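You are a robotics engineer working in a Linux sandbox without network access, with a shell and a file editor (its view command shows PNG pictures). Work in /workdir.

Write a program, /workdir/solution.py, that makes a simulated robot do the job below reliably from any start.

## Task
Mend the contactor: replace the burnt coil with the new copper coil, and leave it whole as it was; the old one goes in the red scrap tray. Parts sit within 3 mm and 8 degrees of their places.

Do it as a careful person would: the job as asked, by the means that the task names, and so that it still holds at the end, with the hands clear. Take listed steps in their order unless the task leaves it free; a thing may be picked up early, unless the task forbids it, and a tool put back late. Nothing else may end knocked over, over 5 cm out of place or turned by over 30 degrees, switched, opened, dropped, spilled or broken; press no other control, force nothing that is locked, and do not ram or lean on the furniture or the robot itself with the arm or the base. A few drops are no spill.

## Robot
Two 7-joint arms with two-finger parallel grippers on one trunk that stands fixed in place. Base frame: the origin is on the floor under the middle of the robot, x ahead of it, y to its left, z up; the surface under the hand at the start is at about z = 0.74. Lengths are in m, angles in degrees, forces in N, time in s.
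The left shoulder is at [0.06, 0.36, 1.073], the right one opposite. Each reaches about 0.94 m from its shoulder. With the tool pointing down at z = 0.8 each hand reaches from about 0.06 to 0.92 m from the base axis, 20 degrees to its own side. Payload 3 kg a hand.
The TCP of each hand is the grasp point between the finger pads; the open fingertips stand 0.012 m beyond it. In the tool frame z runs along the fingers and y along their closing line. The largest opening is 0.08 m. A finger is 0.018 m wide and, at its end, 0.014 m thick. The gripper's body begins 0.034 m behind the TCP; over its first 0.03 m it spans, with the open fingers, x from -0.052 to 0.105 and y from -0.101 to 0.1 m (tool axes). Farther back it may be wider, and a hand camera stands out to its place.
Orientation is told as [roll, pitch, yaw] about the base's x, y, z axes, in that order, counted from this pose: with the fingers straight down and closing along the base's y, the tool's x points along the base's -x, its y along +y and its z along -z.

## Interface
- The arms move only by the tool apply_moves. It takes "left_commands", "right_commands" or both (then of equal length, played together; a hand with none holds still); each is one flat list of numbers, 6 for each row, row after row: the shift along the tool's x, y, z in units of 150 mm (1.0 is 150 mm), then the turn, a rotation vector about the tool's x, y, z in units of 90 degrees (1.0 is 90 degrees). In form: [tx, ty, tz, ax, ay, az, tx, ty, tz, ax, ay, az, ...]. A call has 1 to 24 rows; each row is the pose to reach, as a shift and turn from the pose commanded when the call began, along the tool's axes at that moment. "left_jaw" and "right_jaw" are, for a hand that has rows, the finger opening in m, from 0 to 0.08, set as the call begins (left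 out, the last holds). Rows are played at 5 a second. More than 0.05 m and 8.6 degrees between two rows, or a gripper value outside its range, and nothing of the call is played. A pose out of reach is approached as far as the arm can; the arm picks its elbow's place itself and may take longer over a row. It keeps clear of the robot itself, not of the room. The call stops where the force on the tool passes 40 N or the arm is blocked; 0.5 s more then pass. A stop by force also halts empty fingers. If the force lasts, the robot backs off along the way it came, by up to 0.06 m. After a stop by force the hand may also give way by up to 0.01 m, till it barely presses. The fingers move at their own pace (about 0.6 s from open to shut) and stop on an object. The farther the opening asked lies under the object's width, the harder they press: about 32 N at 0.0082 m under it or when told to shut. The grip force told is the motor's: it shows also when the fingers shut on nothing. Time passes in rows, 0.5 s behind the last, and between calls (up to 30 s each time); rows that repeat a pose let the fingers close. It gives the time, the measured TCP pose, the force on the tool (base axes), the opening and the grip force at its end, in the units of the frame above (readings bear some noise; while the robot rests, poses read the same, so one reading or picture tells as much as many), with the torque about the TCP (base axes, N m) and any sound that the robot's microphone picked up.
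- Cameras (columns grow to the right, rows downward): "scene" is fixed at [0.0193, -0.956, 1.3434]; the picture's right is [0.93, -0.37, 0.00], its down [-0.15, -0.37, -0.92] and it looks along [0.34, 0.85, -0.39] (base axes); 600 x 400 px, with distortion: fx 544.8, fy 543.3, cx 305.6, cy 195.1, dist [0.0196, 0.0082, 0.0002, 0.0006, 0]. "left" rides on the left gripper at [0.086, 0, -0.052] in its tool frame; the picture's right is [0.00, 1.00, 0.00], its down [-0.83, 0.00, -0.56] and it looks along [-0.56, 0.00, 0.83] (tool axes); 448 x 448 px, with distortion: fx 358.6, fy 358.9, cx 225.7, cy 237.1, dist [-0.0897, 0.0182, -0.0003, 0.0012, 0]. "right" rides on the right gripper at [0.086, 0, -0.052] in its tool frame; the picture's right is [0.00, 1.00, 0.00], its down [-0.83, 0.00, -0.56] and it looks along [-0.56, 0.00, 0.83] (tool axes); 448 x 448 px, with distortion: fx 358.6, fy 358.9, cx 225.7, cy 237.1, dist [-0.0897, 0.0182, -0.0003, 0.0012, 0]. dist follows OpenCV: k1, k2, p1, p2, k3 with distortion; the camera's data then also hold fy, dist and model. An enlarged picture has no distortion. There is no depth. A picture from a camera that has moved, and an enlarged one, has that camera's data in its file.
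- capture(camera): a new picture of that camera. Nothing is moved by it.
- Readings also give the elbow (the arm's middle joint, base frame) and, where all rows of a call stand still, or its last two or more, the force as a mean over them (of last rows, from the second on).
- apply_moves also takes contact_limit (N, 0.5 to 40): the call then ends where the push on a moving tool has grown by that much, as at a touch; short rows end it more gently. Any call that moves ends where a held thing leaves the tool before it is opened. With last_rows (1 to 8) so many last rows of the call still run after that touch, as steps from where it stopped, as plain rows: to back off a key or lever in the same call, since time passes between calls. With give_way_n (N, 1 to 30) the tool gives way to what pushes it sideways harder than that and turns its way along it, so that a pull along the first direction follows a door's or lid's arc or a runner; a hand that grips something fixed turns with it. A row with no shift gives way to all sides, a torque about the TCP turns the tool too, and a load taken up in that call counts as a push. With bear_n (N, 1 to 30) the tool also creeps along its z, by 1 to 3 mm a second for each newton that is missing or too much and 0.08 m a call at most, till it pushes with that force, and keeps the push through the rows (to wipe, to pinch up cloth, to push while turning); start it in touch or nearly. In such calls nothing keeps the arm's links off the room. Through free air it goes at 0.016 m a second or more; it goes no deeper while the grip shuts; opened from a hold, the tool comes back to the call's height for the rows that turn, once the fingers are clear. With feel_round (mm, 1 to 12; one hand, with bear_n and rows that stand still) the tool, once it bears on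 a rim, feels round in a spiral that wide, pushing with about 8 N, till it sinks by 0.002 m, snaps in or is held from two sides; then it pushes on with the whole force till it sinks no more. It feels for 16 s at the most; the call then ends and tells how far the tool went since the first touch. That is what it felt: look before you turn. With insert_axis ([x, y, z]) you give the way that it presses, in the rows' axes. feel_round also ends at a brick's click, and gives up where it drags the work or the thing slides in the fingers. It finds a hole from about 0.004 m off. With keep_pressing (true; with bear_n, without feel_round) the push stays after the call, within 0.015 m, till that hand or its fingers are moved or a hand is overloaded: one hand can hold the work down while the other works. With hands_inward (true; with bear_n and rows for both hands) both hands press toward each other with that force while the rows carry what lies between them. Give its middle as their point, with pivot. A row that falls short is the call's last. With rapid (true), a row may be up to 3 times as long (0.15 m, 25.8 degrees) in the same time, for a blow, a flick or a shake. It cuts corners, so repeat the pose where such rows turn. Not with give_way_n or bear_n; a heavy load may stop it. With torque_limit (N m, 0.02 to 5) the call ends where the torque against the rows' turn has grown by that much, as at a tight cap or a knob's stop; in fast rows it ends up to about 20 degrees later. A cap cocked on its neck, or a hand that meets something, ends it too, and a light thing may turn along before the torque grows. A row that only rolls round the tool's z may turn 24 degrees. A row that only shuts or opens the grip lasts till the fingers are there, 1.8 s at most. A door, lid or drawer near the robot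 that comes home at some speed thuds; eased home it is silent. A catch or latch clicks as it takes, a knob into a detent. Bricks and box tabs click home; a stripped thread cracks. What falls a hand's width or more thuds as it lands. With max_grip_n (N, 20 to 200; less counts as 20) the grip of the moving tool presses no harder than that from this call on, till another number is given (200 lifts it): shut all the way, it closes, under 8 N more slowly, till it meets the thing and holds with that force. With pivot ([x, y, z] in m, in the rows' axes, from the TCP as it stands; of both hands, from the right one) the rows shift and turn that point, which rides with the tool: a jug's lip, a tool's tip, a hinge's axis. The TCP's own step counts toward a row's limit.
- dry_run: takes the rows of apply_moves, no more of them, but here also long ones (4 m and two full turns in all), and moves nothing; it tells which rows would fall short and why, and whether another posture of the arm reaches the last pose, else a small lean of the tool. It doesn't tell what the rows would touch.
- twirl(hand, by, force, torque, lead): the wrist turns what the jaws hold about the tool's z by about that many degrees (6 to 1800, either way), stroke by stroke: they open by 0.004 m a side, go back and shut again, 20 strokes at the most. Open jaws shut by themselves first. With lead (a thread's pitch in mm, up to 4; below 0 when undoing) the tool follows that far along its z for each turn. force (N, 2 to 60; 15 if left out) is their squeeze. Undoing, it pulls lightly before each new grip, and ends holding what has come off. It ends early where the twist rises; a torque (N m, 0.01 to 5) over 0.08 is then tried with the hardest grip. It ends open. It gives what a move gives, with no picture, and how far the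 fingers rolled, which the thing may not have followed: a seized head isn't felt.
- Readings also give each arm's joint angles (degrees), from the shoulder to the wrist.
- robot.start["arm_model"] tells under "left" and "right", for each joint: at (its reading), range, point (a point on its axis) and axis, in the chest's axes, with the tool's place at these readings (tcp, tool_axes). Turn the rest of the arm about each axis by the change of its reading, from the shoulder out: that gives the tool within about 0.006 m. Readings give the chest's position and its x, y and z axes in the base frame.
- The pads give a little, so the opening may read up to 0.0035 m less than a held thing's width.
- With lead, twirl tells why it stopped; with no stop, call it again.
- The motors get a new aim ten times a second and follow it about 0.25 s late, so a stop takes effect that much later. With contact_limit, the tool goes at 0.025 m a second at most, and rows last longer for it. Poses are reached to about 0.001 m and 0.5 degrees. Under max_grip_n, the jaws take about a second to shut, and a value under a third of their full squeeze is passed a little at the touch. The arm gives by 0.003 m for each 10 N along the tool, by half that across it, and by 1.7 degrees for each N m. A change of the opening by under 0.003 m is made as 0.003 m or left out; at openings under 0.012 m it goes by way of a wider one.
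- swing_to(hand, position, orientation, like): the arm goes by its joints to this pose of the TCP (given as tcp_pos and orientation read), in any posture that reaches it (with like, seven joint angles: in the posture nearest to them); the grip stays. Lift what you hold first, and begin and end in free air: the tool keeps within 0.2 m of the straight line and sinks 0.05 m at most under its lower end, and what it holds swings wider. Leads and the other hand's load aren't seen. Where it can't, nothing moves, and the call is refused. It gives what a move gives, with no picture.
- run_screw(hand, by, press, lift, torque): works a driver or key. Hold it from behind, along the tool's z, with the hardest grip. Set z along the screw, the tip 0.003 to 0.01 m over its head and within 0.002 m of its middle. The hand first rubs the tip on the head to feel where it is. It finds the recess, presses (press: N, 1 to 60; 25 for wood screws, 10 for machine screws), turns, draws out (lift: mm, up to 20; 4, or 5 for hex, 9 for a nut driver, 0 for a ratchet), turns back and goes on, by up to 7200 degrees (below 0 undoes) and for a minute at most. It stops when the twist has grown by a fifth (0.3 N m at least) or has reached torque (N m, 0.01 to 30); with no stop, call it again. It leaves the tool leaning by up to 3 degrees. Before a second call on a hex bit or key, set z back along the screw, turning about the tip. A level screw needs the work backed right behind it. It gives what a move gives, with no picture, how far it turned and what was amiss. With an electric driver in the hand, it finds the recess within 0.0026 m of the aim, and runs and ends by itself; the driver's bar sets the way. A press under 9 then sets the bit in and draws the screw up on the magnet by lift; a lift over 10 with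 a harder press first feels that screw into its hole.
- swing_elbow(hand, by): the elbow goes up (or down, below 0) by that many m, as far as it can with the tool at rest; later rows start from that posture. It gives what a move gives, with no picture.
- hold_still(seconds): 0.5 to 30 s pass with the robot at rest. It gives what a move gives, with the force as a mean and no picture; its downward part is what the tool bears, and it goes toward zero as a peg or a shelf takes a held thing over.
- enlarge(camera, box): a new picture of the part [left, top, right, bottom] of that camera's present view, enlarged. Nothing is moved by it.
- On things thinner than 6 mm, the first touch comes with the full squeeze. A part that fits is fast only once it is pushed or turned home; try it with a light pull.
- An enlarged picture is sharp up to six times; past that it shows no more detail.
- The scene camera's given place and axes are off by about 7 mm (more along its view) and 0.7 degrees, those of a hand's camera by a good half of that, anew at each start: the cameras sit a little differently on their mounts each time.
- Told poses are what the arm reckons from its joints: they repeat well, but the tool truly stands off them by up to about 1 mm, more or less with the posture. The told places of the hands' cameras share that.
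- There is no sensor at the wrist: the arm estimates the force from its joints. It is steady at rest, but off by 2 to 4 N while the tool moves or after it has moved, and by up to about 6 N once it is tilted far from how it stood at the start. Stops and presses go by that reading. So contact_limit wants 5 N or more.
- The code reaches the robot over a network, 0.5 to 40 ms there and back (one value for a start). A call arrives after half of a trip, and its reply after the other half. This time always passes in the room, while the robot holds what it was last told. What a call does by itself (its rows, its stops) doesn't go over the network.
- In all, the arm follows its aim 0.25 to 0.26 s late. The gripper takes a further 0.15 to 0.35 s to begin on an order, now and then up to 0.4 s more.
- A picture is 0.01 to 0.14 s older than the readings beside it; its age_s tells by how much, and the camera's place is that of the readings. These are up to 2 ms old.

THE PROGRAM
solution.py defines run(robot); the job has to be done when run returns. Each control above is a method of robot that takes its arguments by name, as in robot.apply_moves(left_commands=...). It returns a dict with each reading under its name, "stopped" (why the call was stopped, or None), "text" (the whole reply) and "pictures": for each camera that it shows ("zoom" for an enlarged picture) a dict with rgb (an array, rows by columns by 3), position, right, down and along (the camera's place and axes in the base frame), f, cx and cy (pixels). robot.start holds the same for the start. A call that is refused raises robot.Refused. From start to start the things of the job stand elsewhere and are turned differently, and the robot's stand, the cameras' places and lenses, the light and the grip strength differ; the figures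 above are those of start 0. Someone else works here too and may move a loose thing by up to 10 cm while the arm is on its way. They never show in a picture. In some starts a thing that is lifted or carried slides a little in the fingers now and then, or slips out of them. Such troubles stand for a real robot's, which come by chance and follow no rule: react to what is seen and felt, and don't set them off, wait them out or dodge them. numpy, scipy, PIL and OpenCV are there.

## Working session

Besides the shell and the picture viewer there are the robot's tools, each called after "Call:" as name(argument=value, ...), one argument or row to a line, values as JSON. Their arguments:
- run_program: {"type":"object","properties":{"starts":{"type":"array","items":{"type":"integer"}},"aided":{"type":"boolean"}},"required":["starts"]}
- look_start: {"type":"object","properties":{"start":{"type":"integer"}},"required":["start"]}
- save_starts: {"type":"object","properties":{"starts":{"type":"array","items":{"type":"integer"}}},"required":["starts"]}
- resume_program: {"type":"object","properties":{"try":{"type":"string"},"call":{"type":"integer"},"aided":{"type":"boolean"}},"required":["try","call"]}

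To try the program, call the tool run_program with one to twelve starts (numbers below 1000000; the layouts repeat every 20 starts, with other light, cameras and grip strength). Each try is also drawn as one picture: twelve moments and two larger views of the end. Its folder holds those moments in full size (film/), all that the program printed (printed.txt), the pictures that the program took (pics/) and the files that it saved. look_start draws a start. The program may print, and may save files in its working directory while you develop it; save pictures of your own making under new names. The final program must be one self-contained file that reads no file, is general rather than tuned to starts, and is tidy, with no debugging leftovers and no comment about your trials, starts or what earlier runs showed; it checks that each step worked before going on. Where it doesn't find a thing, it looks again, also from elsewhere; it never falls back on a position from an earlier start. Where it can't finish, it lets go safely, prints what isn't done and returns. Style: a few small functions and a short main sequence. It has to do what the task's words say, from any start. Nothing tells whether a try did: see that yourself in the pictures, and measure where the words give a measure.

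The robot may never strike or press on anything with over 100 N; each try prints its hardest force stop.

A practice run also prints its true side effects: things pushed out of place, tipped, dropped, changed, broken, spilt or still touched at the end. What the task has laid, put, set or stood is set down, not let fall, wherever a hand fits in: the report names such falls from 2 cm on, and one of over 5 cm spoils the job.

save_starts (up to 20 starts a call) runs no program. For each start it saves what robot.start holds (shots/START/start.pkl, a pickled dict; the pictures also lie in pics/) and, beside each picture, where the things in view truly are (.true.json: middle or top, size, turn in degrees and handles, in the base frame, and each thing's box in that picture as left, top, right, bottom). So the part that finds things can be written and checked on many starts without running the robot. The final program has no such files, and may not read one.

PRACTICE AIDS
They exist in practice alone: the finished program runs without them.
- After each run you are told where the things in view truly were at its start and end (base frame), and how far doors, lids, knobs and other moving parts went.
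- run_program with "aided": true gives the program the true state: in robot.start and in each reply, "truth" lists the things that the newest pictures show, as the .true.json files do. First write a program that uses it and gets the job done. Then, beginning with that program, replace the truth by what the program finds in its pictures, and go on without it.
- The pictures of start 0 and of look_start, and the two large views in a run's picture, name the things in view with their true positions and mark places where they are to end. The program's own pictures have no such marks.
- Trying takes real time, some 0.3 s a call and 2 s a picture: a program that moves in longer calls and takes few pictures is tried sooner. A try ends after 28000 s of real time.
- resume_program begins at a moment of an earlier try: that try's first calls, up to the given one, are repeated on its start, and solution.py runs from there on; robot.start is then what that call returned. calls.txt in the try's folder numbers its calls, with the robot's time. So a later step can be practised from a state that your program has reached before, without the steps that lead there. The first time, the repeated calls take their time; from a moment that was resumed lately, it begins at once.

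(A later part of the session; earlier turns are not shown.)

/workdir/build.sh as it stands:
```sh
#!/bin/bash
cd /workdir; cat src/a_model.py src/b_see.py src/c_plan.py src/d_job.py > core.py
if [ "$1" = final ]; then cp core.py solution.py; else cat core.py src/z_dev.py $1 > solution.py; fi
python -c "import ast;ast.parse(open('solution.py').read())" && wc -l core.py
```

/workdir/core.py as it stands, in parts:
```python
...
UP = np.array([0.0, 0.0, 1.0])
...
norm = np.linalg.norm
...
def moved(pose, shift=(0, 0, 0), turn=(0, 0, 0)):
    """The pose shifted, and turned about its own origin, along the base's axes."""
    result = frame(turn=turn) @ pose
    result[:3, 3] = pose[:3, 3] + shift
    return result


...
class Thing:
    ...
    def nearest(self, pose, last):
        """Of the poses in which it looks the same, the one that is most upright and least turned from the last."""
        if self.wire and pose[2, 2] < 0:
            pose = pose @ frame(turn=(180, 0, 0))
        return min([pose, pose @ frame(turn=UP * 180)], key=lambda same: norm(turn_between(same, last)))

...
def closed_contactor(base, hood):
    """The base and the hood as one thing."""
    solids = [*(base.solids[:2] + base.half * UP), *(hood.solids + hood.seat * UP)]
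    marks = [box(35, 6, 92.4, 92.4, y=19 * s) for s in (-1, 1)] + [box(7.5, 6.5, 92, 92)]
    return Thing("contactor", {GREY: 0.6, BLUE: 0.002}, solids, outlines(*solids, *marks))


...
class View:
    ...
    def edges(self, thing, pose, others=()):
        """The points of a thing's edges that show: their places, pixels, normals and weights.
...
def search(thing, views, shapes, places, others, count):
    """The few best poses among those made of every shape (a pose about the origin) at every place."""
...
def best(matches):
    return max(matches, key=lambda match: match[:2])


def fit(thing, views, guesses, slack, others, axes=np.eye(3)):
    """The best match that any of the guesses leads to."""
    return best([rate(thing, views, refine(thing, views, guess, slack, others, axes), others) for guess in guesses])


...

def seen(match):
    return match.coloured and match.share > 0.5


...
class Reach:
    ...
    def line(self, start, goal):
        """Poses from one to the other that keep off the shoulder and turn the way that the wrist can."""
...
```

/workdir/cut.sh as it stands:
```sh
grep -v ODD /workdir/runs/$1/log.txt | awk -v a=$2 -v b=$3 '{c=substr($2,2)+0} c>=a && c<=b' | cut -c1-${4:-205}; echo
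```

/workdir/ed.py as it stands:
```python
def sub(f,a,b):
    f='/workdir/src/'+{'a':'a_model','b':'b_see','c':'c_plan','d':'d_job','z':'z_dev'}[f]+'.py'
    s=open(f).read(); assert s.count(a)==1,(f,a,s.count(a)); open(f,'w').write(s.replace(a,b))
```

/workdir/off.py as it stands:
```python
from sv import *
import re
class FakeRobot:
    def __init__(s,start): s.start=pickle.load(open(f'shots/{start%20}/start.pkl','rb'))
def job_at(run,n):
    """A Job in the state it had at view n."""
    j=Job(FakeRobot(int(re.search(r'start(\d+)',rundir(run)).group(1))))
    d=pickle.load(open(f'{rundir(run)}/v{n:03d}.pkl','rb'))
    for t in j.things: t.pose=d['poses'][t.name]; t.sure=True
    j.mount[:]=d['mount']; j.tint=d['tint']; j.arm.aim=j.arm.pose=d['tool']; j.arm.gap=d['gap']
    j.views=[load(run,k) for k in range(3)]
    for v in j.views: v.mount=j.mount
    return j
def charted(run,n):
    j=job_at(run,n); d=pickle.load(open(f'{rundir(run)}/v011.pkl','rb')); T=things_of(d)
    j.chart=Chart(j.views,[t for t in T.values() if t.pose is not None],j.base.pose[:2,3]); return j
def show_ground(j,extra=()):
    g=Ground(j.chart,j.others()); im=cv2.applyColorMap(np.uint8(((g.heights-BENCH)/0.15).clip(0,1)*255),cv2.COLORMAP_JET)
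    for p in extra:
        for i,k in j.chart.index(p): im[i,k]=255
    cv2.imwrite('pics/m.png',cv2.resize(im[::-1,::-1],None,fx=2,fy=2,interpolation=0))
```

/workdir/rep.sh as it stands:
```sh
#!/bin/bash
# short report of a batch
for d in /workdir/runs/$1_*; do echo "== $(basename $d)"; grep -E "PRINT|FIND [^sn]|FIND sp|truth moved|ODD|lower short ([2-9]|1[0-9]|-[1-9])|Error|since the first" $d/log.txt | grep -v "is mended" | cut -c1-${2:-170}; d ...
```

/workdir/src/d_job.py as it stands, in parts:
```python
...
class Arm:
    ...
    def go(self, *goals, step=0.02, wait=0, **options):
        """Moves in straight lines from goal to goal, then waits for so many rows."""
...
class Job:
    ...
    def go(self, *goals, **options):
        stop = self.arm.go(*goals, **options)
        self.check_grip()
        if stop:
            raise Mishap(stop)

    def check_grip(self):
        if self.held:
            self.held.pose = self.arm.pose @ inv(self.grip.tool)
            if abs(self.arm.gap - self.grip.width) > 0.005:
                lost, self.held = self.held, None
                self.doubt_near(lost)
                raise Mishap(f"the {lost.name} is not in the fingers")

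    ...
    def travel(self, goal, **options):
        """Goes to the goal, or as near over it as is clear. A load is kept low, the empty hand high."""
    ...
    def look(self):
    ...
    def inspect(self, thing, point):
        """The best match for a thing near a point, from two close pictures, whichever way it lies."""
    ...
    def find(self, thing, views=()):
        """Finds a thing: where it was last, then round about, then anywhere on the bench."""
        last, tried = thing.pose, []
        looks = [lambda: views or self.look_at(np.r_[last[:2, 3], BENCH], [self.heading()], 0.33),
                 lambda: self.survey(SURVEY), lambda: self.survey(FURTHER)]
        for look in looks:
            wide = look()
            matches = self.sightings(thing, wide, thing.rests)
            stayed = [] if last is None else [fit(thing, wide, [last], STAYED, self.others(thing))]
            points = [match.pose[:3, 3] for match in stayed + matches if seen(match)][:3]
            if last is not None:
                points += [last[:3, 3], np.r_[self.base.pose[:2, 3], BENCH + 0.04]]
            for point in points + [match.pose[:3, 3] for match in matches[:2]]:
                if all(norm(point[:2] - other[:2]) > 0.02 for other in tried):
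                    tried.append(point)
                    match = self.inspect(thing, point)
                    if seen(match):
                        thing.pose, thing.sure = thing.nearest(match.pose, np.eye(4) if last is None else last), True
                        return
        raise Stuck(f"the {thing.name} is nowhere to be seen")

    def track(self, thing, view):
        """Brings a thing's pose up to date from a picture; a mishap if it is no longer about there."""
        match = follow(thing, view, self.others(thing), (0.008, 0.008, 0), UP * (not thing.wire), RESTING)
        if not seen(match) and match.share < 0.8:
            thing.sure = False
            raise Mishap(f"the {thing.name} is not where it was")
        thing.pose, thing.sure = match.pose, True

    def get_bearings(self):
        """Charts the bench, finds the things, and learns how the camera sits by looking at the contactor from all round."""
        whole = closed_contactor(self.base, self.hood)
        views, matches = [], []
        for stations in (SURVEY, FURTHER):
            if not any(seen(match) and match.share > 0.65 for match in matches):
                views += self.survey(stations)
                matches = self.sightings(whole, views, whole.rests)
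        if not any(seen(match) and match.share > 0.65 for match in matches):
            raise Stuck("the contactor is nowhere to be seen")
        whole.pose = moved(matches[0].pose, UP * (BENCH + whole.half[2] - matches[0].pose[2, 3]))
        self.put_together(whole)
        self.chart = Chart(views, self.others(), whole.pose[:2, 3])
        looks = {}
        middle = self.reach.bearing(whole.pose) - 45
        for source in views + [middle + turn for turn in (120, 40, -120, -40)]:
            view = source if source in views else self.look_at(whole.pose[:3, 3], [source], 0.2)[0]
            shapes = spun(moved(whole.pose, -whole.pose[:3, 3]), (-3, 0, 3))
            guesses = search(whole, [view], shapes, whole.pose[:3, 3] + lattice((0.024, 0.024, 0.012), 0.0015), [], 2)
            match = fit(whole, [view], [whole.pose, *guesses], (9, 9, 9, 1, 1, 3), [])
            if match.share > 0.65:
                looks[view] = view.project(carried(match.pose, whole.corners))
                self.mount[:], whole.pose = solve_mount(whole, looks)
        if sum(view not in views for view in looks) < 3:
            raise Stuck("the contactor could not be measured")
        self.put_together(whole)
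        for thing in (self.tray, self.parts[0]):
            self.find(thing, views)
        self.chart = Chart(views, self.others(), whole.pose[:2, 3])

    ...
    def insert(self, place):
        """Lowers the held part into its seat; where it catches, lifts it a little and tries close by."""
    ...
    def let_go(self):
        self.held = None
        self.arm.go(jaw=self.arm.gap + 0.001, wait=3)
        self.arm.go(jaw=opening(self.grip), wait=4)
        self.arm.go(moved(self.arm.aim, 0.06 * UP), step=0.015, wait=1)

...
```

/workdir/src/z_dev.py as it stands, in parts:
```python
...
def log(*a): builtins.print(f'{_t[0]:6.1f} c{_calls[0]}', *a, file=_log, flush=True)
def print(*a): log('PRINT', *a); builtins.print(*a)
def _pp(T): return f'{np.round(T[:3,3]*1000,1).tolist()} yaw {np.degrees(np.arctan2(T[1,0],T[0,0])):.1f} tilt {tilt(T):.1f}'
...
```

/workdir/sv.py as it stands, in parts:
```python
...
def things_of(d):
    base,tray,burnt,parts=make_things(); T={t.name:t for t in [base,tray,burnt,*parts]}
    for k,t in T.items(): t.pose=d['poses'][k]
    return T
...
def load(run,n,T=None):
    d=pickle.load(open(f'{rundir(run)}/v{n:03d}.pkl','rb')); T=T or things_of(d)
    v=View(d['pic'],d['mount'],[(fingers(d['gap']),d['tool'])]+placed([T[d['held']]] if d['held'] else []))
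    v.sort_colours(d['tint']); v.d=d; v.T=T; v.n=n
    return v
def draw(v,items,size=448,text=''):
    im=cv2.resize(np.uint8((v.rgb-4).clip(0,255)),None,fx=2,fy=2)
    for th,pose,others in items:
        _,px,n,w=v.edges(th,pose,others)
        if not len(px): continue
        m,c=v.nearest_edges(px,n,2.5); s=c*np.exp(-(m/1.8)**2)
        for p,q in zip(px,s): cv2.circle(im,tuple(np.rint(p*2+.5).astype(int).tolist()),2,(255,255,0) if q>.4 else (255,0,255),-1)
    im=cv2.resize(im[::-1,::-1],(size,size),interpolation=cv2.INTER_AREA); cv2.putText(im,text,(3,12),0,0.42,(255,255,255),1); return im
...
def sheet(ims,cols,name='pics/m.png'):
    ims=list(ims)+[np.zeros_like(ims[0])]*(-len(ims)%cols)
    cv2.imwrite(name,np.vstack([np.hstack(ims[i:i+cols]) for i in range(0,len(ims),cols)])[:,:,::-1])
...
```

```bash
cd /workdir; ./cut.sh 021_start40 28 42 | cut -c1-220; awk '$1>=28 && $1<=36' runs/021_start40/moves.txt | cut -c1-220; grep -E "DROP|FIND hood|found hood|PLAN hood|ODD|PRINT" runs/021_start49/log.txt | cut -c1-200 | head -24; ./rep.sh 021 | grep -A12 -E "start41|start45" | cut -c1-170 | head -40; grep -c ODD runs/01[789]*/log.txt | grep -v ":0"
```

```text
  57.9 c30   follow v12 hood  1 56 0.8 d [-0.1 -0.1  0.1] [440.7, 129.8, 792.4] yaw 90.0 tilt 0.0 | err [0.7, -0.2, 0.4] true yaw -90.0 tilt 0
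  62.5 c32      txt ['heard: pop'] [0.4401, 0.1301, 0.9098] 0.0538
  67.8 c34 PRINT DROP hood [455.9, 199.0, 880.3] yaw 105.5 tilt 40.2
  69.9 c35      txt ['heard: thud'] [0.4488, 0.1862, 0.8975] 0.0797
  69.9 c35 PRINT Trying again: the hood is not in the fingers.
  70.8 c36      truth moved contactor hood [0.367, 0.832, 0.048] -> [0.295, 0.952, 0.038] -40.0 90
  70.8 c36 FIND hood

28 55.8 {} 2 [-0.3, 0.1, 24.7, 0.0, 0.1, 0.1] [0.4405, 0.1296, 0.8501] [-0.2, -0.2, -90.0] [-0.5, 0.0, 1.2] 0.0669 0.0 [10.7, 8.5, 19.3, 148.0, -6.3, 24.2, -54.4] 1.3741 None
29 57.9 {'contact_limit': 7} 8 [0.0, 0.0, 35.0, -0.0, 0.0, 0.0] [0.4402, 0.13, 0.8149] [-0.2, -0.2, -90.0] [1.3, -0.1, 1.8] 0.0669 0.1 [12.5, 14.7, 16.4, 147.3, -11.8, 19.1, -50.4] 1.359 None
31 60.4 {'max_grip_n': 40, 'left_jaw': 0.0} 7 [0.0, -0.0, -0.0, 0.0, 0.0, 0.0] [0.4398, 0.1296, 0.815] [-0.1, 0.2, -90.0] [-2.1, -1.5, 2.0] 0.0538 33.8 [13.0, 14.6, 16.0, 147.2, -12.6, 19.4, -49.6] 1.3589 None
32 62.5 {} 8 [0.0, -0.0, -94.3, 0.0, 0.0, 0.0] [0.4401, 0.1301, 0.9098] [0.0, 0.1, -89.9] [1.1, 1.2, -0.4] 0.0538 33.9 [10.4, -1.5, 20.9, 147.7, 0.7, 33.7, -59.2] 1.391 None
33 65.1 {} 10 [56.0, 8.1, 12.0, 0.0, -0.0, -8.0] [0.4482, 0.1867, 0.8974] [0.0, -0.1, -82.1] [0.7, -0.4, 0.8] 0.0538 34.0 [7.1, -2.4, 17.2, 151.5, 1.5, 30.8, -59.1] 1.392 None
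34 67.8 {} 11 [0.0, -0.0, 0.0, -24.0, 32.4, -0.0] [0.4489, 0.1862, 0.8975] [26.8, 31.1, -74.5] [0.7, 1.1, 0.9] 0.0538 33.8 [6.9, 3.7, 29.3, 145.3, -55.3, 53.8, -2.9] 1.3841 None
35 69.9 {'left_jaw': 0.08} 6 [0.0, 0.0, 0.0, 0.0, 0.0, 0.0] [0.4488, 0.1862, 0.8975] [26.8, 31.1, -74.4] [0.6, 1.1, 1.7] 0.0797 0.0 [6.9, 3.7, 29.3, 145.2, -55.3, 53.8, -2.9] 1.3841 None
36 70.8 {'left_jaw': 0.0797} 2 [0.0, 0.0, 0.0, 0.0, 0.0, 0.0] [0.4488, 0.1862, 0.8975] [26.8, 31.1, -74.5] [0.7, 1.1, 1.5] 0.0797 0.1 [6.9, 3.7, 29.3, 145.2, -55.3, 53.8, -2.9] 1.3841 None
  36.8 c19      ODD posture swing_elbow [25.9, 58.0, 0.9, 49.5, -0.7, 72.6, -83.3] [0.34, 0.2232, 1.171]
  52.4 c25 PLAN hood bench -> bench cost 0.0 [498.1, 315.1, 780.0] yaw 135.0 tilt 0.0 cpu 10
  71.5 c35 PRINT DROP hood [535.8, 181.7, 890.6] yaw 133.7 tilt 34.6
  73.4 c36 PRINT Trying again: the hood is not in the fingers.
  74.3 c37 FIND hood
  85.8 c44   found hood [451.0, 329.1, 766.7] yaw 87.3 tilt 90.0 | err [-0.0, 0.1, -0.3] true yaw 87.0 tilt 90
 224.7 c132      ODD posture swing_elbow [37.5, 67.9, -14.5, 48.0, 14.9, 65.4, -19.1] [0.3291, 0.18, 1.1179]
 312.1 c194 PLAN hood seat -> bench cost 25.5 [498.1, 315.1, 780.0] yaw 67.3 tilt 0.0 cpu 32
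 336.3 c209 PLAN hood seat -> seat cost 0.0 [573.1, 120.1, 792.0] yaw 135.0 tilt 0.0 cpu 33
 396.3 c272 PRINT Trying again: the hood stops 72 mm over its place.
 396.3 c272 PLAN hood seat -> seat cost 0.0 [573.1, 120.1, 792.0] yaw 135.0 tilt 0.0 cpu 35
 443.2 c329 PRINT Trying again: the hood stops 72 mm over its place.
 443.2 c329 PLAN hood bench -> bench cost 0.0 [498.1, 315.1, 780.0] yaw 135.1 tilt 0.0 cpu 36
 466.6 c344 PLAN hood seat -> seat cost 0.0 [573.1, 120.1, 792.0] yaw 135.0 tilt 0.0 cpu 39
 527.2 c407 PRINT Trying again: the hood stops 72 mm over its place.
 527.2 c407 PLAN hood seat -> seat cost 0.0 [573.1, 120.1, 792.0] yaw 135.0 tilt 0.0 cpu 41
 574.5 c464 PRINT Trying again: the hood stops 72 mm over its place.
 574.5 c464 PLAN hood bench -> bench cost 0.0 [498.1, 315.1, 780.0] yaw 135.2 tilt 0.0 cpu 43
 597.7 c479 PLAN hood seat -> seat cost 0.0 [573.1, 120.1, 792.0] yaw 135.0 tilt 0.0 cpu 46
== 021_start41
 177.7 c98 PRINT DROP burnt coil [475.4, 11.2, 817.6] yaw 81.7 tilt 44.4
 179.8 c99 PRINT Trying again: the burnt coil is not in the fingers.
 180.7 c100 FIND burnt coil
 282.4 c157 PRINT Trying again: the spring is not where it was.
 283.4 c158 FIND spring
== 021_start45
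 108.9 c63 PRINT Trying again: the core is not in the fingers.
 110.2 c64 FIND core
 149.2 c87 FIND spring
 175.4 c102 PRINT Trying again: the spring is not in the fingers.
 176.8 c103 FIND spring
 189.4 c110 FIND burnt coil
 227.0 c133      ODD posture swing_elbow [30.3, 57.3, 12.2, 67.4, -12.4, 56.6, 0.0] [0.3177, 0.1892, 1.1762]
== 021_start49
  36.8 c19      ODD posture swing_elbow [25.9, 58.0, 0.9, 49.5, -0.7, 72.6, -83.3] [0.34, 0.2232, 1.171]
  71.5 c35 PRINT DROP hood [535.8, 181.7, 890.6] yaw 133.7 tilt 34.6
  73.4 c36 PRINT Trying again: the hood is not in the fingers.
  74.3 c37 FIND hood
runs/017_start5/log.txt:1
runs/017_start6/log.txt:3
runs/018_start10/log.txt:2
runs/018_start12/log.txt:2
runs/018_start13/log.txt:1
runs/018_start7/log.txt:2
runs/018_start8/log.txt:3
runs/018_start9/log.txt:2
```

```bash
cd /workdir; grep -h ODD runs/01[789]*/log.txt | cut -c1-130; ./cut.sh 021_start41 150 166 | cut -c1-200
```

```text
  27.4 c13      ODD posture [-12.6, 25.7, 38.3, 117.4, -22.8, 44.3, -150.4] [0.5978, 0.1164, 0.8999]
  25.1 c12      ODD posture [-0.5, 20.2, 37.6, 124.5, -18.5, 40.9, -129.5] [0.5074, 0.0243, 0.9]
  26.8 c13      ODD posture [-3.6, 22.6, 41.0, 122.6, -22.1, 42.4, -150.6] [0.5141, 0.0201, 0.9001]
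 137.3 c85      ODD posture [8.4, 15.7, 40.0, 139.3, -20.1, 30.2, -55.2] [0.3705, -0.0164, 0.8598]
  24.4 c12      ODD posture [-2.3, 27.0, 37.9, 115.5, -23.4, 44.9, -126.4] [0.5571, 0.0245, 0.8998]
  26.2 c13      ODD posture [-5.4, 29.6, 41.6, 113.6, -27.0, 46.5, -147.9] [0.5637, 0.0211, 0.9001]
  26.3 c13      ODD posture [-7.5, 16.9, 39.4, 129.2, -17.0, 38.9, -153.4] [0.515, 0.0732, 0.9]
 136.6 c85      ODD posture [0.5, 7.6, 42.4, 149.2, -12.3, 25.6, -66.1] [0.3705, 0.0513, 0.8595]
  26.4 c13      ODD posture [-4.4, 16.6, 36.6, 128.9, -15.8, 39.0, -154.0] [0.5155, 0.0715, 0.9001]
  25.0 c13      ODD posture [-4.1, 16.6, 36.1, 128.9, -15.7, 38.7, -155.0] [0.5166, 0.072, 0.8995]
  60.5 c32      ODD posture [-3.0, 10.4, 35.6, 134.3, -9.9, 37.5, -49.5] [0.4908, 0.0804, 0.9101]
  27.4 c13      ODD posture [-7.8, 24.0, 38.4, 119.7, -21.8, 43.2, -150.9] [0.5648, 0.0728, 0.9002]
 114.8 c67      ODD posture [-6.5, 9.6, 35.1, 151.7, -15.4, 21.2, -47.3] [0.4195, 0.1387, 0.8366]
 116.2 c69      ODD posture [-8.7, 4.6, 38.9, 152.3, -7.0, 24.4, -53.4] [0.4197, 0.1397, 0.8592]
  26.1 c13      ODD posture [-12.5, 26.0, 38.4, 117.1, -23.0, 44.5, -150.7] [0.5989, 0.1152, 0.8998]
 135.5 c84      ODD posture [-23.1, 29.2, 35.3, 118.9, -26.2, 39.8, -135.5] [0.6318, 0.2404, 0.8601]
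 275.0 c151   follow v42 spring HELD 1 18 0.73 d [-0.2  0.3  0. ] [488.4, 80.0, 805.6] yaw 89.7 tilt 0.1 | err [-0.6, 0.0, 0.6] true yaw -90.0 tilt 0
 277.5 c153   lower short 0.1 xy [-0.6 -0.3] [488.6, 79.7, 794.1] yaw 89.7 tilt 0.1 | err [-0.4, -0.3, 0.1] true yaw -90.0 tilt 0
 282.4 c157   follow v43 spring  1 6 0.5 d [-0.  0. -0.] [488.5, 79.8, 794.0] yaw 89.8 tilt 0.0 | err [-0.5, -0.2, -0.0] true yaw -90.0 tilt 0
 282.4 c157 PRINT Trying again: the spring is not where it was.
 283.4 c158 FIND spring
 294.1 c164   inspect v46 [0.489 0.081 0.794] 1 19 0.57 [488.5, 80.0, 794.0] yaw 126.1 tilt 3.8 | err [-0.5, 0.0, -0.0] true yaw -90.0 tilt 0
 294.1 c164   found spring [488.5, 80.0, 794.0] yaw 126.1 tilt 3.8 | err [-0.5, 0.0, -0.0] true yaw -90.0 tilt 0
 294.1 c164 PLAN core seat -> seat cost 0.0 [488.8, 80.3, 796.0] yaw 89.8 tilt 0.0 cpu 37
 301.9 c166   follow v47 core  1 31 0.7 d [-0.   0.4 -0. ] [368.6, 5.5, 757.0] yaw 89.7 tilt 0.0 | err [-1.4, 0.5, 0.0] true yaw -90.0 tilt 0
```

```bash
cd /workdir; cat > /tmp/e2.py <<'EOF'
from ed import sub
sub('d','''        self.gap, self.elbow = reply[self.side + "_finger_gap"], reply[self.side + "_elbow"]
''','''        self.gap, self.joints = reply[self.side + "_finger_gap"], reply[self.side + "_joint angles"]
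''')
sub('d','''        if self.elbow[2] < 1.2:
''','''        if abs(self.joints[2]) > 60:
''')
sub('d','''        self.misfits = 0
        self.let_go()
        part.pose = moved(place, (part.pose - place)[:3, 3] * (1, 1, 0))
        self.track(part, self.look())
''','''        upright = where != "bench" or (self.grip.fits and not self.misfits)
        self.misfits = 0
        self.let_go()
        part.pose = moved(place, (part.pose - place)[:3, 3] * (1, 1, 0))
        self.track(part, self.look())
        part.sure = upright
''')
EOF
PYTHONPATH=. python /tmp/e2.py; cat > stats.py <<'EOF'
import re,glob,sys,collections,numpy as np
S=collections.defaultdict(list)
for b in sys.argv[1:]:
  for f in glob.glob(f'runs/{b}_*/log.txt'):
    for l in open(f):
        m=re.search(r'follow v(\d+) (.*?) (HELD)? (\d) (-?\d+) ([\d.]+) d .*?\] \[([^\]]*)\]',l)
        if m:
            z=float(m.group(7).split(',')[2]); S[(m.group(2),m.group(3) or ('bench' if z<(790 if m.group(2)=='hood' else 765) else 'seat'))].append((float(m.group(6)),int(m.group(4)),f.split('/')[1]+' v'+m.group(1)))
for k in sorted(S):
    a=sorted(S[k]); s=[x[0] for x in a]
    print(k,len(a),'med',np.median(s),'p5',round(np.percentile(s,5),2),'uncoloured',sum(1-x[1] for x in a),[(x[0],x[2]) for x in a[:4]])
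EOF
python stats.py 017 018 019 020 021
```

```text
('burnt coil', 'HELD') 37 med 0.72 p5 0.66 uncoloured 0 [(0.55, '019_start15 v35'), (0.66, '018_start9 v29'), (0.66, '020_start42 v29'), (0.67, '018_start11 v29')]
('burnt coil', 'bench') 60 med 0.77 p5 0.7 uncoloured 0 [(0.68, '019_start15 v61'), (0.69, '021_start41 v59'), (0.7, '018_start10 v31'), (0.7, '019_start12 v53')]
('burnt coil', 'seat') 76 med 0.745 p5 0.62 uncoloured 0 [(0.59, '021_start41 v27'), (0.6, '018_start12 v27'), (0.6, '019_start15 v34'), (0.61, '020_start41 v27')]
('carrier', 'HELD') 77 med 0.79 p5 0.73 uncoloured 0 [(0.52, '020_start47 v46'), (0.72, '019_start20 v17'), (0.72, '021_start41 v17'), (0.72, '021_start41 v53')]
('carrier', 'bench') 108 med 0.805 p5 0.74 uncoloured 0 [(0.73, '019_start15 v18'), (0.73, '019_start15 v53'), (0.74, '017_start3 v44'), (0.74, '018_start10 v19')]
('carrier', 'seat') 121 med 0.83 p5 0.77 uncoloured 0 [(0.76, '019_start15 v16'), (0.76, '019_start15 v56'), (0.76, '020_start46 v16'), (0.76, '021_start41 v16')]
('core', 'HELD') 75 med 0.8 p5 0.7 uncoloured 0 [(0.66, '018_start10 v42'), (0.67, '020_start43 v42'), (0.7, '018_start12 v41'), (0.7, '019_start15 v27')]
('core', 'bench') 117 med 0.74 p5 0.6 uncoloured 0 [(0.52, '020_start43 v49'), (0.53, '019_start15 v28'), (0.55, '020_start43 v47'), (0.56, '019_start12 v40')]
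('core', 'seat') 121 med 0.78 p5 0.67 uncoloured 0 [(0.59, '019_start15 v23'), (0.6, '018_start10 v43'), (0.6, '021_start41 v50'), (0.61, '019_start15 v20')]
('hood', 'HELD') 130 med 0.77 p5 0.65 uncoloured 0 [(0.64, '021_start49 v92'), (0.65, '021_start49 v105'), (0.65, '021_start49 v106'), (0.65, '021_start49 v109')]
('hood', 'bench') 121 med 0.85 p5 0.65 uncoloured 0 [(0.54, '021_start49 v64'), (0.54, '021_start49 v95'), (0.55, '021_start49 v130'), (0.55, '021_start49 v134')]
('hood', 'seat') 109 med 0.85 p5 0.78 uncoloured 0 [(0.69, '019_start15 v12'), (0.73, '019_start14 v12'), (0.73, '019_start9 v12'), (0.74, '018_start10 v12')]
('new coil', 'HELD') 42 med 0.83 p5 0.76 uncoloured 0 [(0.75, '018_start10 v34'), (0.75, '018_start12 v33'), (0.76, '019_start15 v39'), (0.77, '019_start12 v34')]
('new coil', 'bench') 116 med 0.8 p5 0.7 uncoloured 28 [(0.05, '018_start8 v31'), (0.2, '020_start42 v31'), (0.66, '019_start15 v42'), (0.68, '020_start43 v32')]
('new coil', 'seat') 36 med 0.78 p5 0.68 uncoloured 0 [(0.62, '019_start19 v50'), (0.66, '018_start10 v35'), (0.69, '019_start15 v44'), (0.69, '021_start41 v39')]
('scrap tray', 'bench') 58 med 0.73 p5 0.62 uncoloured 0 [(0.59, '018_start12 v29'), (0.6, '018_start9 v29'), (0.6, '020_start42 v29'), (0.62, '018_start10 v30')]
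('spring', 'HELD') 73 med 0.74 p5 0.67 uncoloured 0 [(0.65, '017_start3 v25'), (0.66, '019_start20 v41'), (0.66, '019_start21 v37'), (0.67, '018_start12 v37')]
('spring', 'bench') 106 med 0.7 p5 0.59 uncoloured 1 [(0.05, '019_start20 v35'), (0.56, '020_start43 v27'), (0.58, '019_start15 v45'), (0.58, '020_start46 v26')]
('spring', 'seat') 120 med 0.76 p5 0.61 uncoloured 0 [(0.5, '021_start41 v43'), (0.53, '019_start15 v48'), (0.57, '018_start9 v39'), (0.57, '019_start16 v38')]
```

```bash
cd /workdir; cat > stats2.py <<'EOF'
import re,glob,sys,collections,numpy as np
S=collections.defaultdict(list)
for b in sys.argv[1:]:
  for f in glob.glob(f'runs/{b}_*/log.txt'):
    name=None
    for l in open(f):
        m=re.search(r'FIND (.*)',l)
        if m: name=m.group(1)
        m=re.search(r'inspect v(\d+) \[.*?\] (\d) (-?\d+) ([\d.]+) .*err \[([^\]]*)\]',l)
        if m:
            e=np.linalg.norm([float(x) for x in m.group(5).split(',')])
            S[(name,'true' if e<3.5 else 'FALSE')].append((float(m.group(4)),int(m.group(2)),round(e),f.split('/')[1]+' v'+m.group(1)))
for k in sorted(S):
    a=sorted(S[k],reverse=k[1]=='FALSE'); s=[x[0] for x in a]
    print(k,len(a),'med',np.median(s),a[:4])
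EOF
python stats2.py 017 018 019 020 021; python sv.py 021_start41_ 43 2>&1 | tail -1; python sv.py runs/021_start41 43 46 2>&1 | tail -1
```

```text
('burnt coil', 'true') 6 med 0.68 [(0.67, 1, 1, '021_start41 v31'), (0.68, 1, 0, '019_start19 v42'), (0.68, 1, 0, '021_start49 v39'), (0.68, 1, 1, '020_start41 v31')]
('carrier', 'true') 6 med 0.825 [(0.77, 1, 1, '019_start19 v19'), (0.79, 1, 1, '020_start44 v19'), (0.82, 1, 0, '020_start49 v18'), (0.83, 1, 1, '021_start49 v18')]
('core', 'FALSE') 1 med 0.37 [(0.37, 1, 179, '018_start11 v48')]
('core', 'true') 7 med 0.7 [(0.64, 1, 1, '020_start43 v23'), (0.65, 1, 1, '019_start19 v28'), (0.7, 1, 1, '018_start11 v50'), (0.7, 1, 1, '021_start45 v23')]
('hood', 'FALSE') 6 med 0.22000000000000003 [(0.33, 1, 1293, '021_start40 v31'), (0.32, 1, 1165, '021_start40 v26'), (0.28, 1, 1065, '021_start40 v15'), (0.16, 1, 1103, '021_start40 v19')]
('hood', 'true') 7 med 0.85 [(0.79, 1, 0, '020_start49 v15'), (0.8, 1, 1, '020_start49 v63'), (0.81, 1, 0, '020_start46 v52'), (0.85, 1, 0, '018_start10 v15')]
('new coil', 'true') 72 med 0.775 [(0.64, 1, 1, '021_start41 v10'), (0.65, 1, 2, '019_start15 v10'), (0.66, 1, 1, '020_start41 v10'), (0.69, 1, 0, '019_start21 v10')]
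('scrap tray', 'true') 41 med 0.78 [(0.7, 1, 1, '020_start41 v8'), (0.71, 1, 1, '019_start15 v8'), (0.71, 1, 1, '021_start41 v8'), (0.74, 1, 1, '018_start10 v8')]
('spring', 'FALSE') 1 med 0.59 [(0.59, 1, 5, '017_start4 v27')]
('spring', 'true') 8 med 0.685 [(0.57, 1, 0, '021_start41 v46'), (0.63, 1, 1, '019_start20 v38'), (0.64, 1, 0, '021_start45 v35'), (0.65, 1, 0, '019_start12 v27')]
IndexError: list index out of range
```

```bash
cd /workdir; python - <<'EOF'
from sv import *
ims=[]
for run,n in [('runs/021_start41',43),('runs/021_start41',45),('runs/021_start41',46),('runs/020_start43',49),('runs/020_start43',27),('runs/019_start15',28)]:
    v=load(run,n); ims.append(draw(v,[],448,f'{run} v{n}'))
sheet(ims,3)
EOF
```

```text
(no output)
```

View /workdir/pics/m.png

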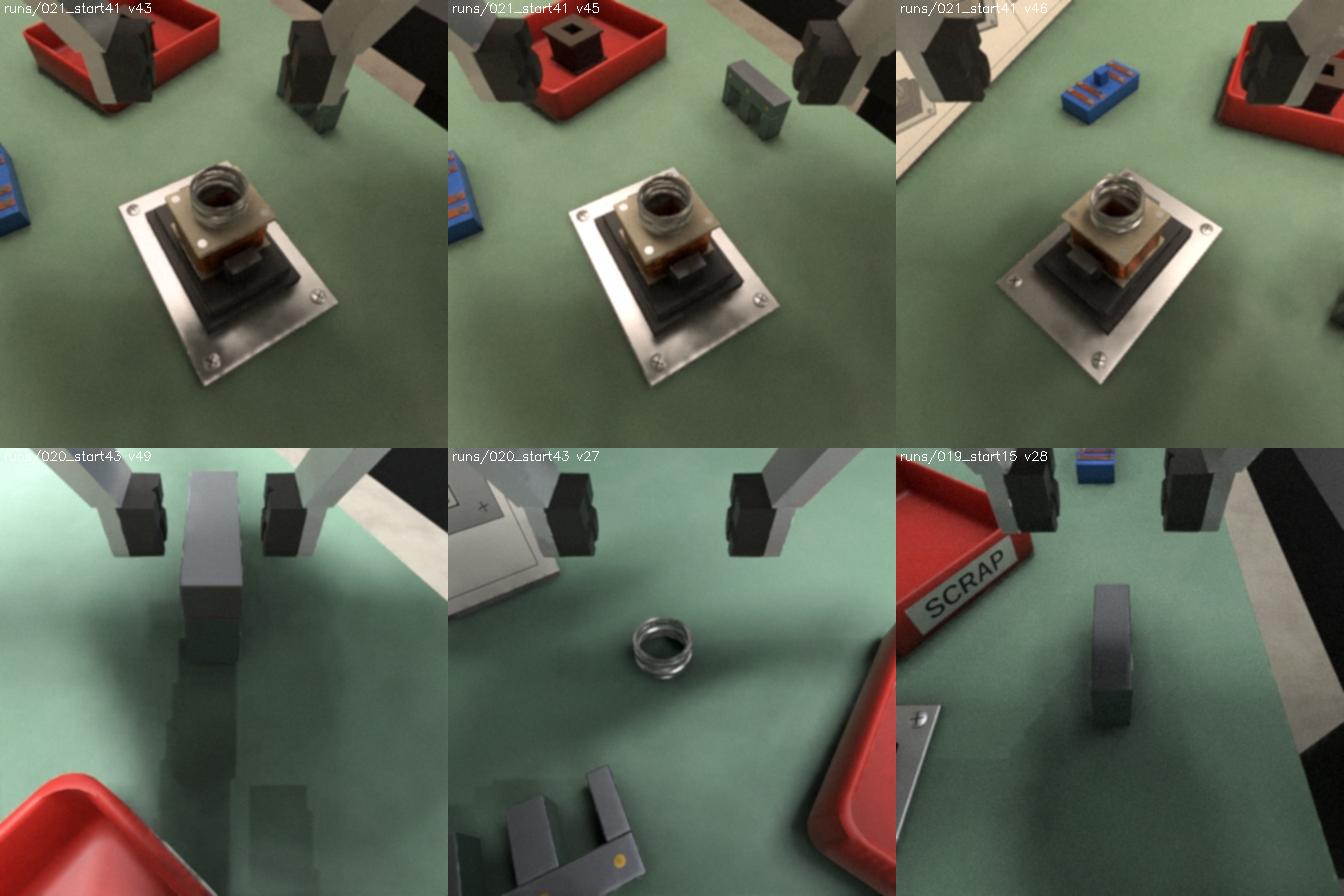

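```bash
cd /workdir; cat > /tmp/e3.py <<'EOF'
from ed import sub
sub('b','''def seen(match):
    return match.coloured and match.share > 0.5
''','''def seen(match, least=0.5):
    """Whether a match is to be trusted: its colours and that share of its edges show, or nearly all its edges."""
    return match.share > (least if match.coloured else 0.85)
''')
sub('d','''        if not seen(match) and match.share < 0.8:''','''        if not seen(match, 0.42):''')
sub('d','''        last, tried = thing.pose, []
''','''        last, tried, close = thing.pose, [], []
''')
sub('d','''        for look in looks:
            wide = look()
''','''        for look, least in zip(looks, (0.5, 0.46, 0.42)):
            wide = look()
''')
sub('d','''                    match = self.inspect(thing, point)
                    if seen(match):
                        thing.pose, thing.sure = thing.nearest(match.pose, np.eye(4) if last is None else last), True
                        return
''','''                    close.append(self.inspect(thing, point))
                good = [match for match in close if seen(match, least)]
                if good:
                    thing.pose, thing.sure = thing.nearest(best(good).pose, np.eye(4) if last is None else last), True
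                    return
''')
sub('d','''            if not any(seen(match) and match.share > 0.65 for match in matches):
                views''','''            if not any(seen(match, 0.65) for match in matches):
                views''')
sub('d','''        if not any(seen(match) and match.share > 0.65 for match in matches):
            raise''','''        if not any(seen(match, 0.65) for match in matches):
            raise''')
EOF
PYTHONPATH=. python /tmp/e3.py; python - <<'EOF'
import sys; sys.path.insert(0,'/workdir')
from off import *
import os
# the shares of the contactor in the bearings' views
for d in sorted(glob.glob('runs/01[789]_*')+glob.glob('runs/020_*')):
    T=things_of(pickle.load(open(d+'/v011.pkl','rb'))); m=pickle.load(open(d+'/v011.pkl','rb'))['mount']
    whole=closed_contactor(T['base'],T['hood']); whole.pose=moved(T['base'].pose,UP*(whole.half[2]-T['base'].half[2]))
    s=[]
    for n in range(7):
        v=load(d,n); v.mount=m; s.append(round(fit(whole,[v],[whole.pose],(9,9,9,1,1,3),[]).share,2))
    print(d[5:],s, end=' | ' )
EOF
```

```text
017_start1 [0.85, 0.85, 0.85, 0.82, 0.84, 0.81, 0.88] | 017_start2 [0.86, 0.83, 0.84, 0.82, 0.84, 0.81, 0.89] | 017_start3 [0.82, 0.82, 0.82, 0.8, 0.82, 0.85, 0.87] | 017_start4 [0.83, 0.83, 0.83, 0.81, 0.86, 0.83, 0.88] | 017_start5 [0.86, 0.82, 0.83, 0.79, 0.86, 0.85, 0.85] | 017_start6 [0.87, 0.82, 0.84, 0.83, 0.83, 0.82, 0.89] | 018_start10 [0.83, 0.75, 0.79, 0.76, 0.82, 0.76, 0.83] | 018_start11 [0.84, 0.82, 0.84, 0.8, 0.82, 0.82, 0.88] | 018_start12 [0.81, 0.8, 0.79, 0.79, 0.83, 0.81, 0.85] | 018_start13 [0.86, 0.85, 0.86, 0.82, 0.86, 0.83, 0.89] | 018_start4 [0.83, 0.83, 0.83, 0.81, 0.86, 0.82, 0.88] | 018_start7 [0.84, 0.82, 0.83, 0.83, 0.86, 0.8, 0.88] | 018_start8 [0.84, 0.84, 0.82, 0.8, 0.85,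 0.83, 0.88] | 018_start9 [0.86, 0.81, 0.81, 0.78, 0.87, 0.85, 0.84] | 019_start12 [0.81, 0.79, 0.79, 0.79, 0.84, 0.81, 0.84] | 019_start14 [0.85, 0.83, 0.83, 0.78, 0.81, 0.84, 0.87] | 019_start15 [0.82, 0.81, 0.79, 0.75, 0.8, 0.73, 0.83] | 019_start16 [0.8, 0.85, 0.85, 0.82, 0.82, 0.86, 0.86] | 019_start17 [0.83, 0.79, 0.81, 0.79, 0.84, 0.79, 0.87] | 019_start18 [0.87, 0.85, 0.87, 0.82, 0.86, 0.83, 0.89] | 019_start19 [0.79, 0.8, 0.79, 0.79, 0.8, 0.8, 0.86] | 019_start20 [0.85, 0.81, 0.83, 0.76, 0.83, 0.8, 0.84] | 019_start21 [0.82, 0.79, 0.8, 0.82, 0.84, 0.8, 0.87] | 019_start22 [0.83, 0.82, 0.82, 0.81, 0.85, 0.81, 0.87] | 019_start23 [0.86, 0.85, 0.87, 0.81, 0.85, 0.82, 0.89] | 019_start9 [0.86, 0.81, 0.82, 0.79, 0.87, 0.84, 0.84] | 020_start40 [0.87, 0.87, 0.86, 0.8, 0.84, 0.82, 0.85] | 020_start41 [0.78, 0.76, 0.75, 0.77, 0.8, 0.78, 0.84] | 020_start42 [0.82, 0.83, 0.81, 0.79, 0.83, 0.83, 0.87] | 020_start43 [0.79, 0.77, 0.78, 0.78, 0.81, 0.79, 0.85] | 020_start44 [0.84, 0.84, 0.85, 0.8, 0.85, 0.83, 0.89] | 020_start45 [0.85, 0.78, 0.81, 0.8, 0.83, 0.83, 0.78] | 020_start46 [0.82, 0.77, 0.78, 0.8, 0.83, 0.78, 0.87] | 020_start47 [0.86, 0.85, 0.85, 0.82, 0.86, 0.83, 0.9] | 020_start48 [0.85, 0.82, 0.83, 0.8, 0.85, 0.83, 0.88] | 020_start49 [0.87, 0.83, 0.82, 0.81, 0.87, 0.85, 0.86] | 
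```

```bash
cd /workdir; sed -i 's/seen(match, 0.65)/seen(match, 0.6)/; s/if match.share > 0.65:/if match.share > 0.6:/' src/d_job.py; grep -n "0\.6)\|> 0\.6" src/d_job.py | cut -c1-140
cat > x_drop2.py <<'EOF'

# ---- practice only: drop one part on purpose, upright, at a distance from the contactor
_CPU, _CALLS = 300, 420
_put = Job.put; _puts = [0]; _rng = []
def put(self, place, where):
    if not _rng:
        _rng.append(np.random.default_rng(zlib.crc32(self.robot.start['pictures']['left']['rgb'].tobytes()) + SEED))
        _rng.append(_rng[0].choice(WHICH))
    rng, k = _rng; _puts[0] += 1
    if _puts[0] - 1 == k:
        path = self.reach.line(self.arm.aim, place @ self.grip.tool)
        d = rng.uniform(*FROM)
        mid = path[abs(norm((path - self.base.pose)[:, :2, 3], axis=1) - d).argmin()].copy(); mid[2, 3] = 0.75
        self.travel(mid)
        self.go(moved(self.arm.aim, UP * rng.uniform(0, 0.015)), wait=1)
        log('PRINT DROP', self.held.name, _pp(self.held.pose), 'from base', round(norm((self.held.pose - self.base.pose)[:2, 3]) * 1000))
        self.arm.go(jaw=self.arm.gap + 0.012, wait=6)
        self.check_grip()
    return _put(self, place, where)
Job.put = put
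SEED, WHICH, FROM = 0, range(10), (0.0, 0.06)
EOF
./build.sh x_drop2.py
```

```text
183:        if not (askew[0].coloured and askew[0].share > 0.68):
224:            if not any(seen(match, 0.6) for match in matches):
227:        if not any(seen(match, 0.6) for match in matches):
239:            if match.share > 0.6:
1168 core.py
```

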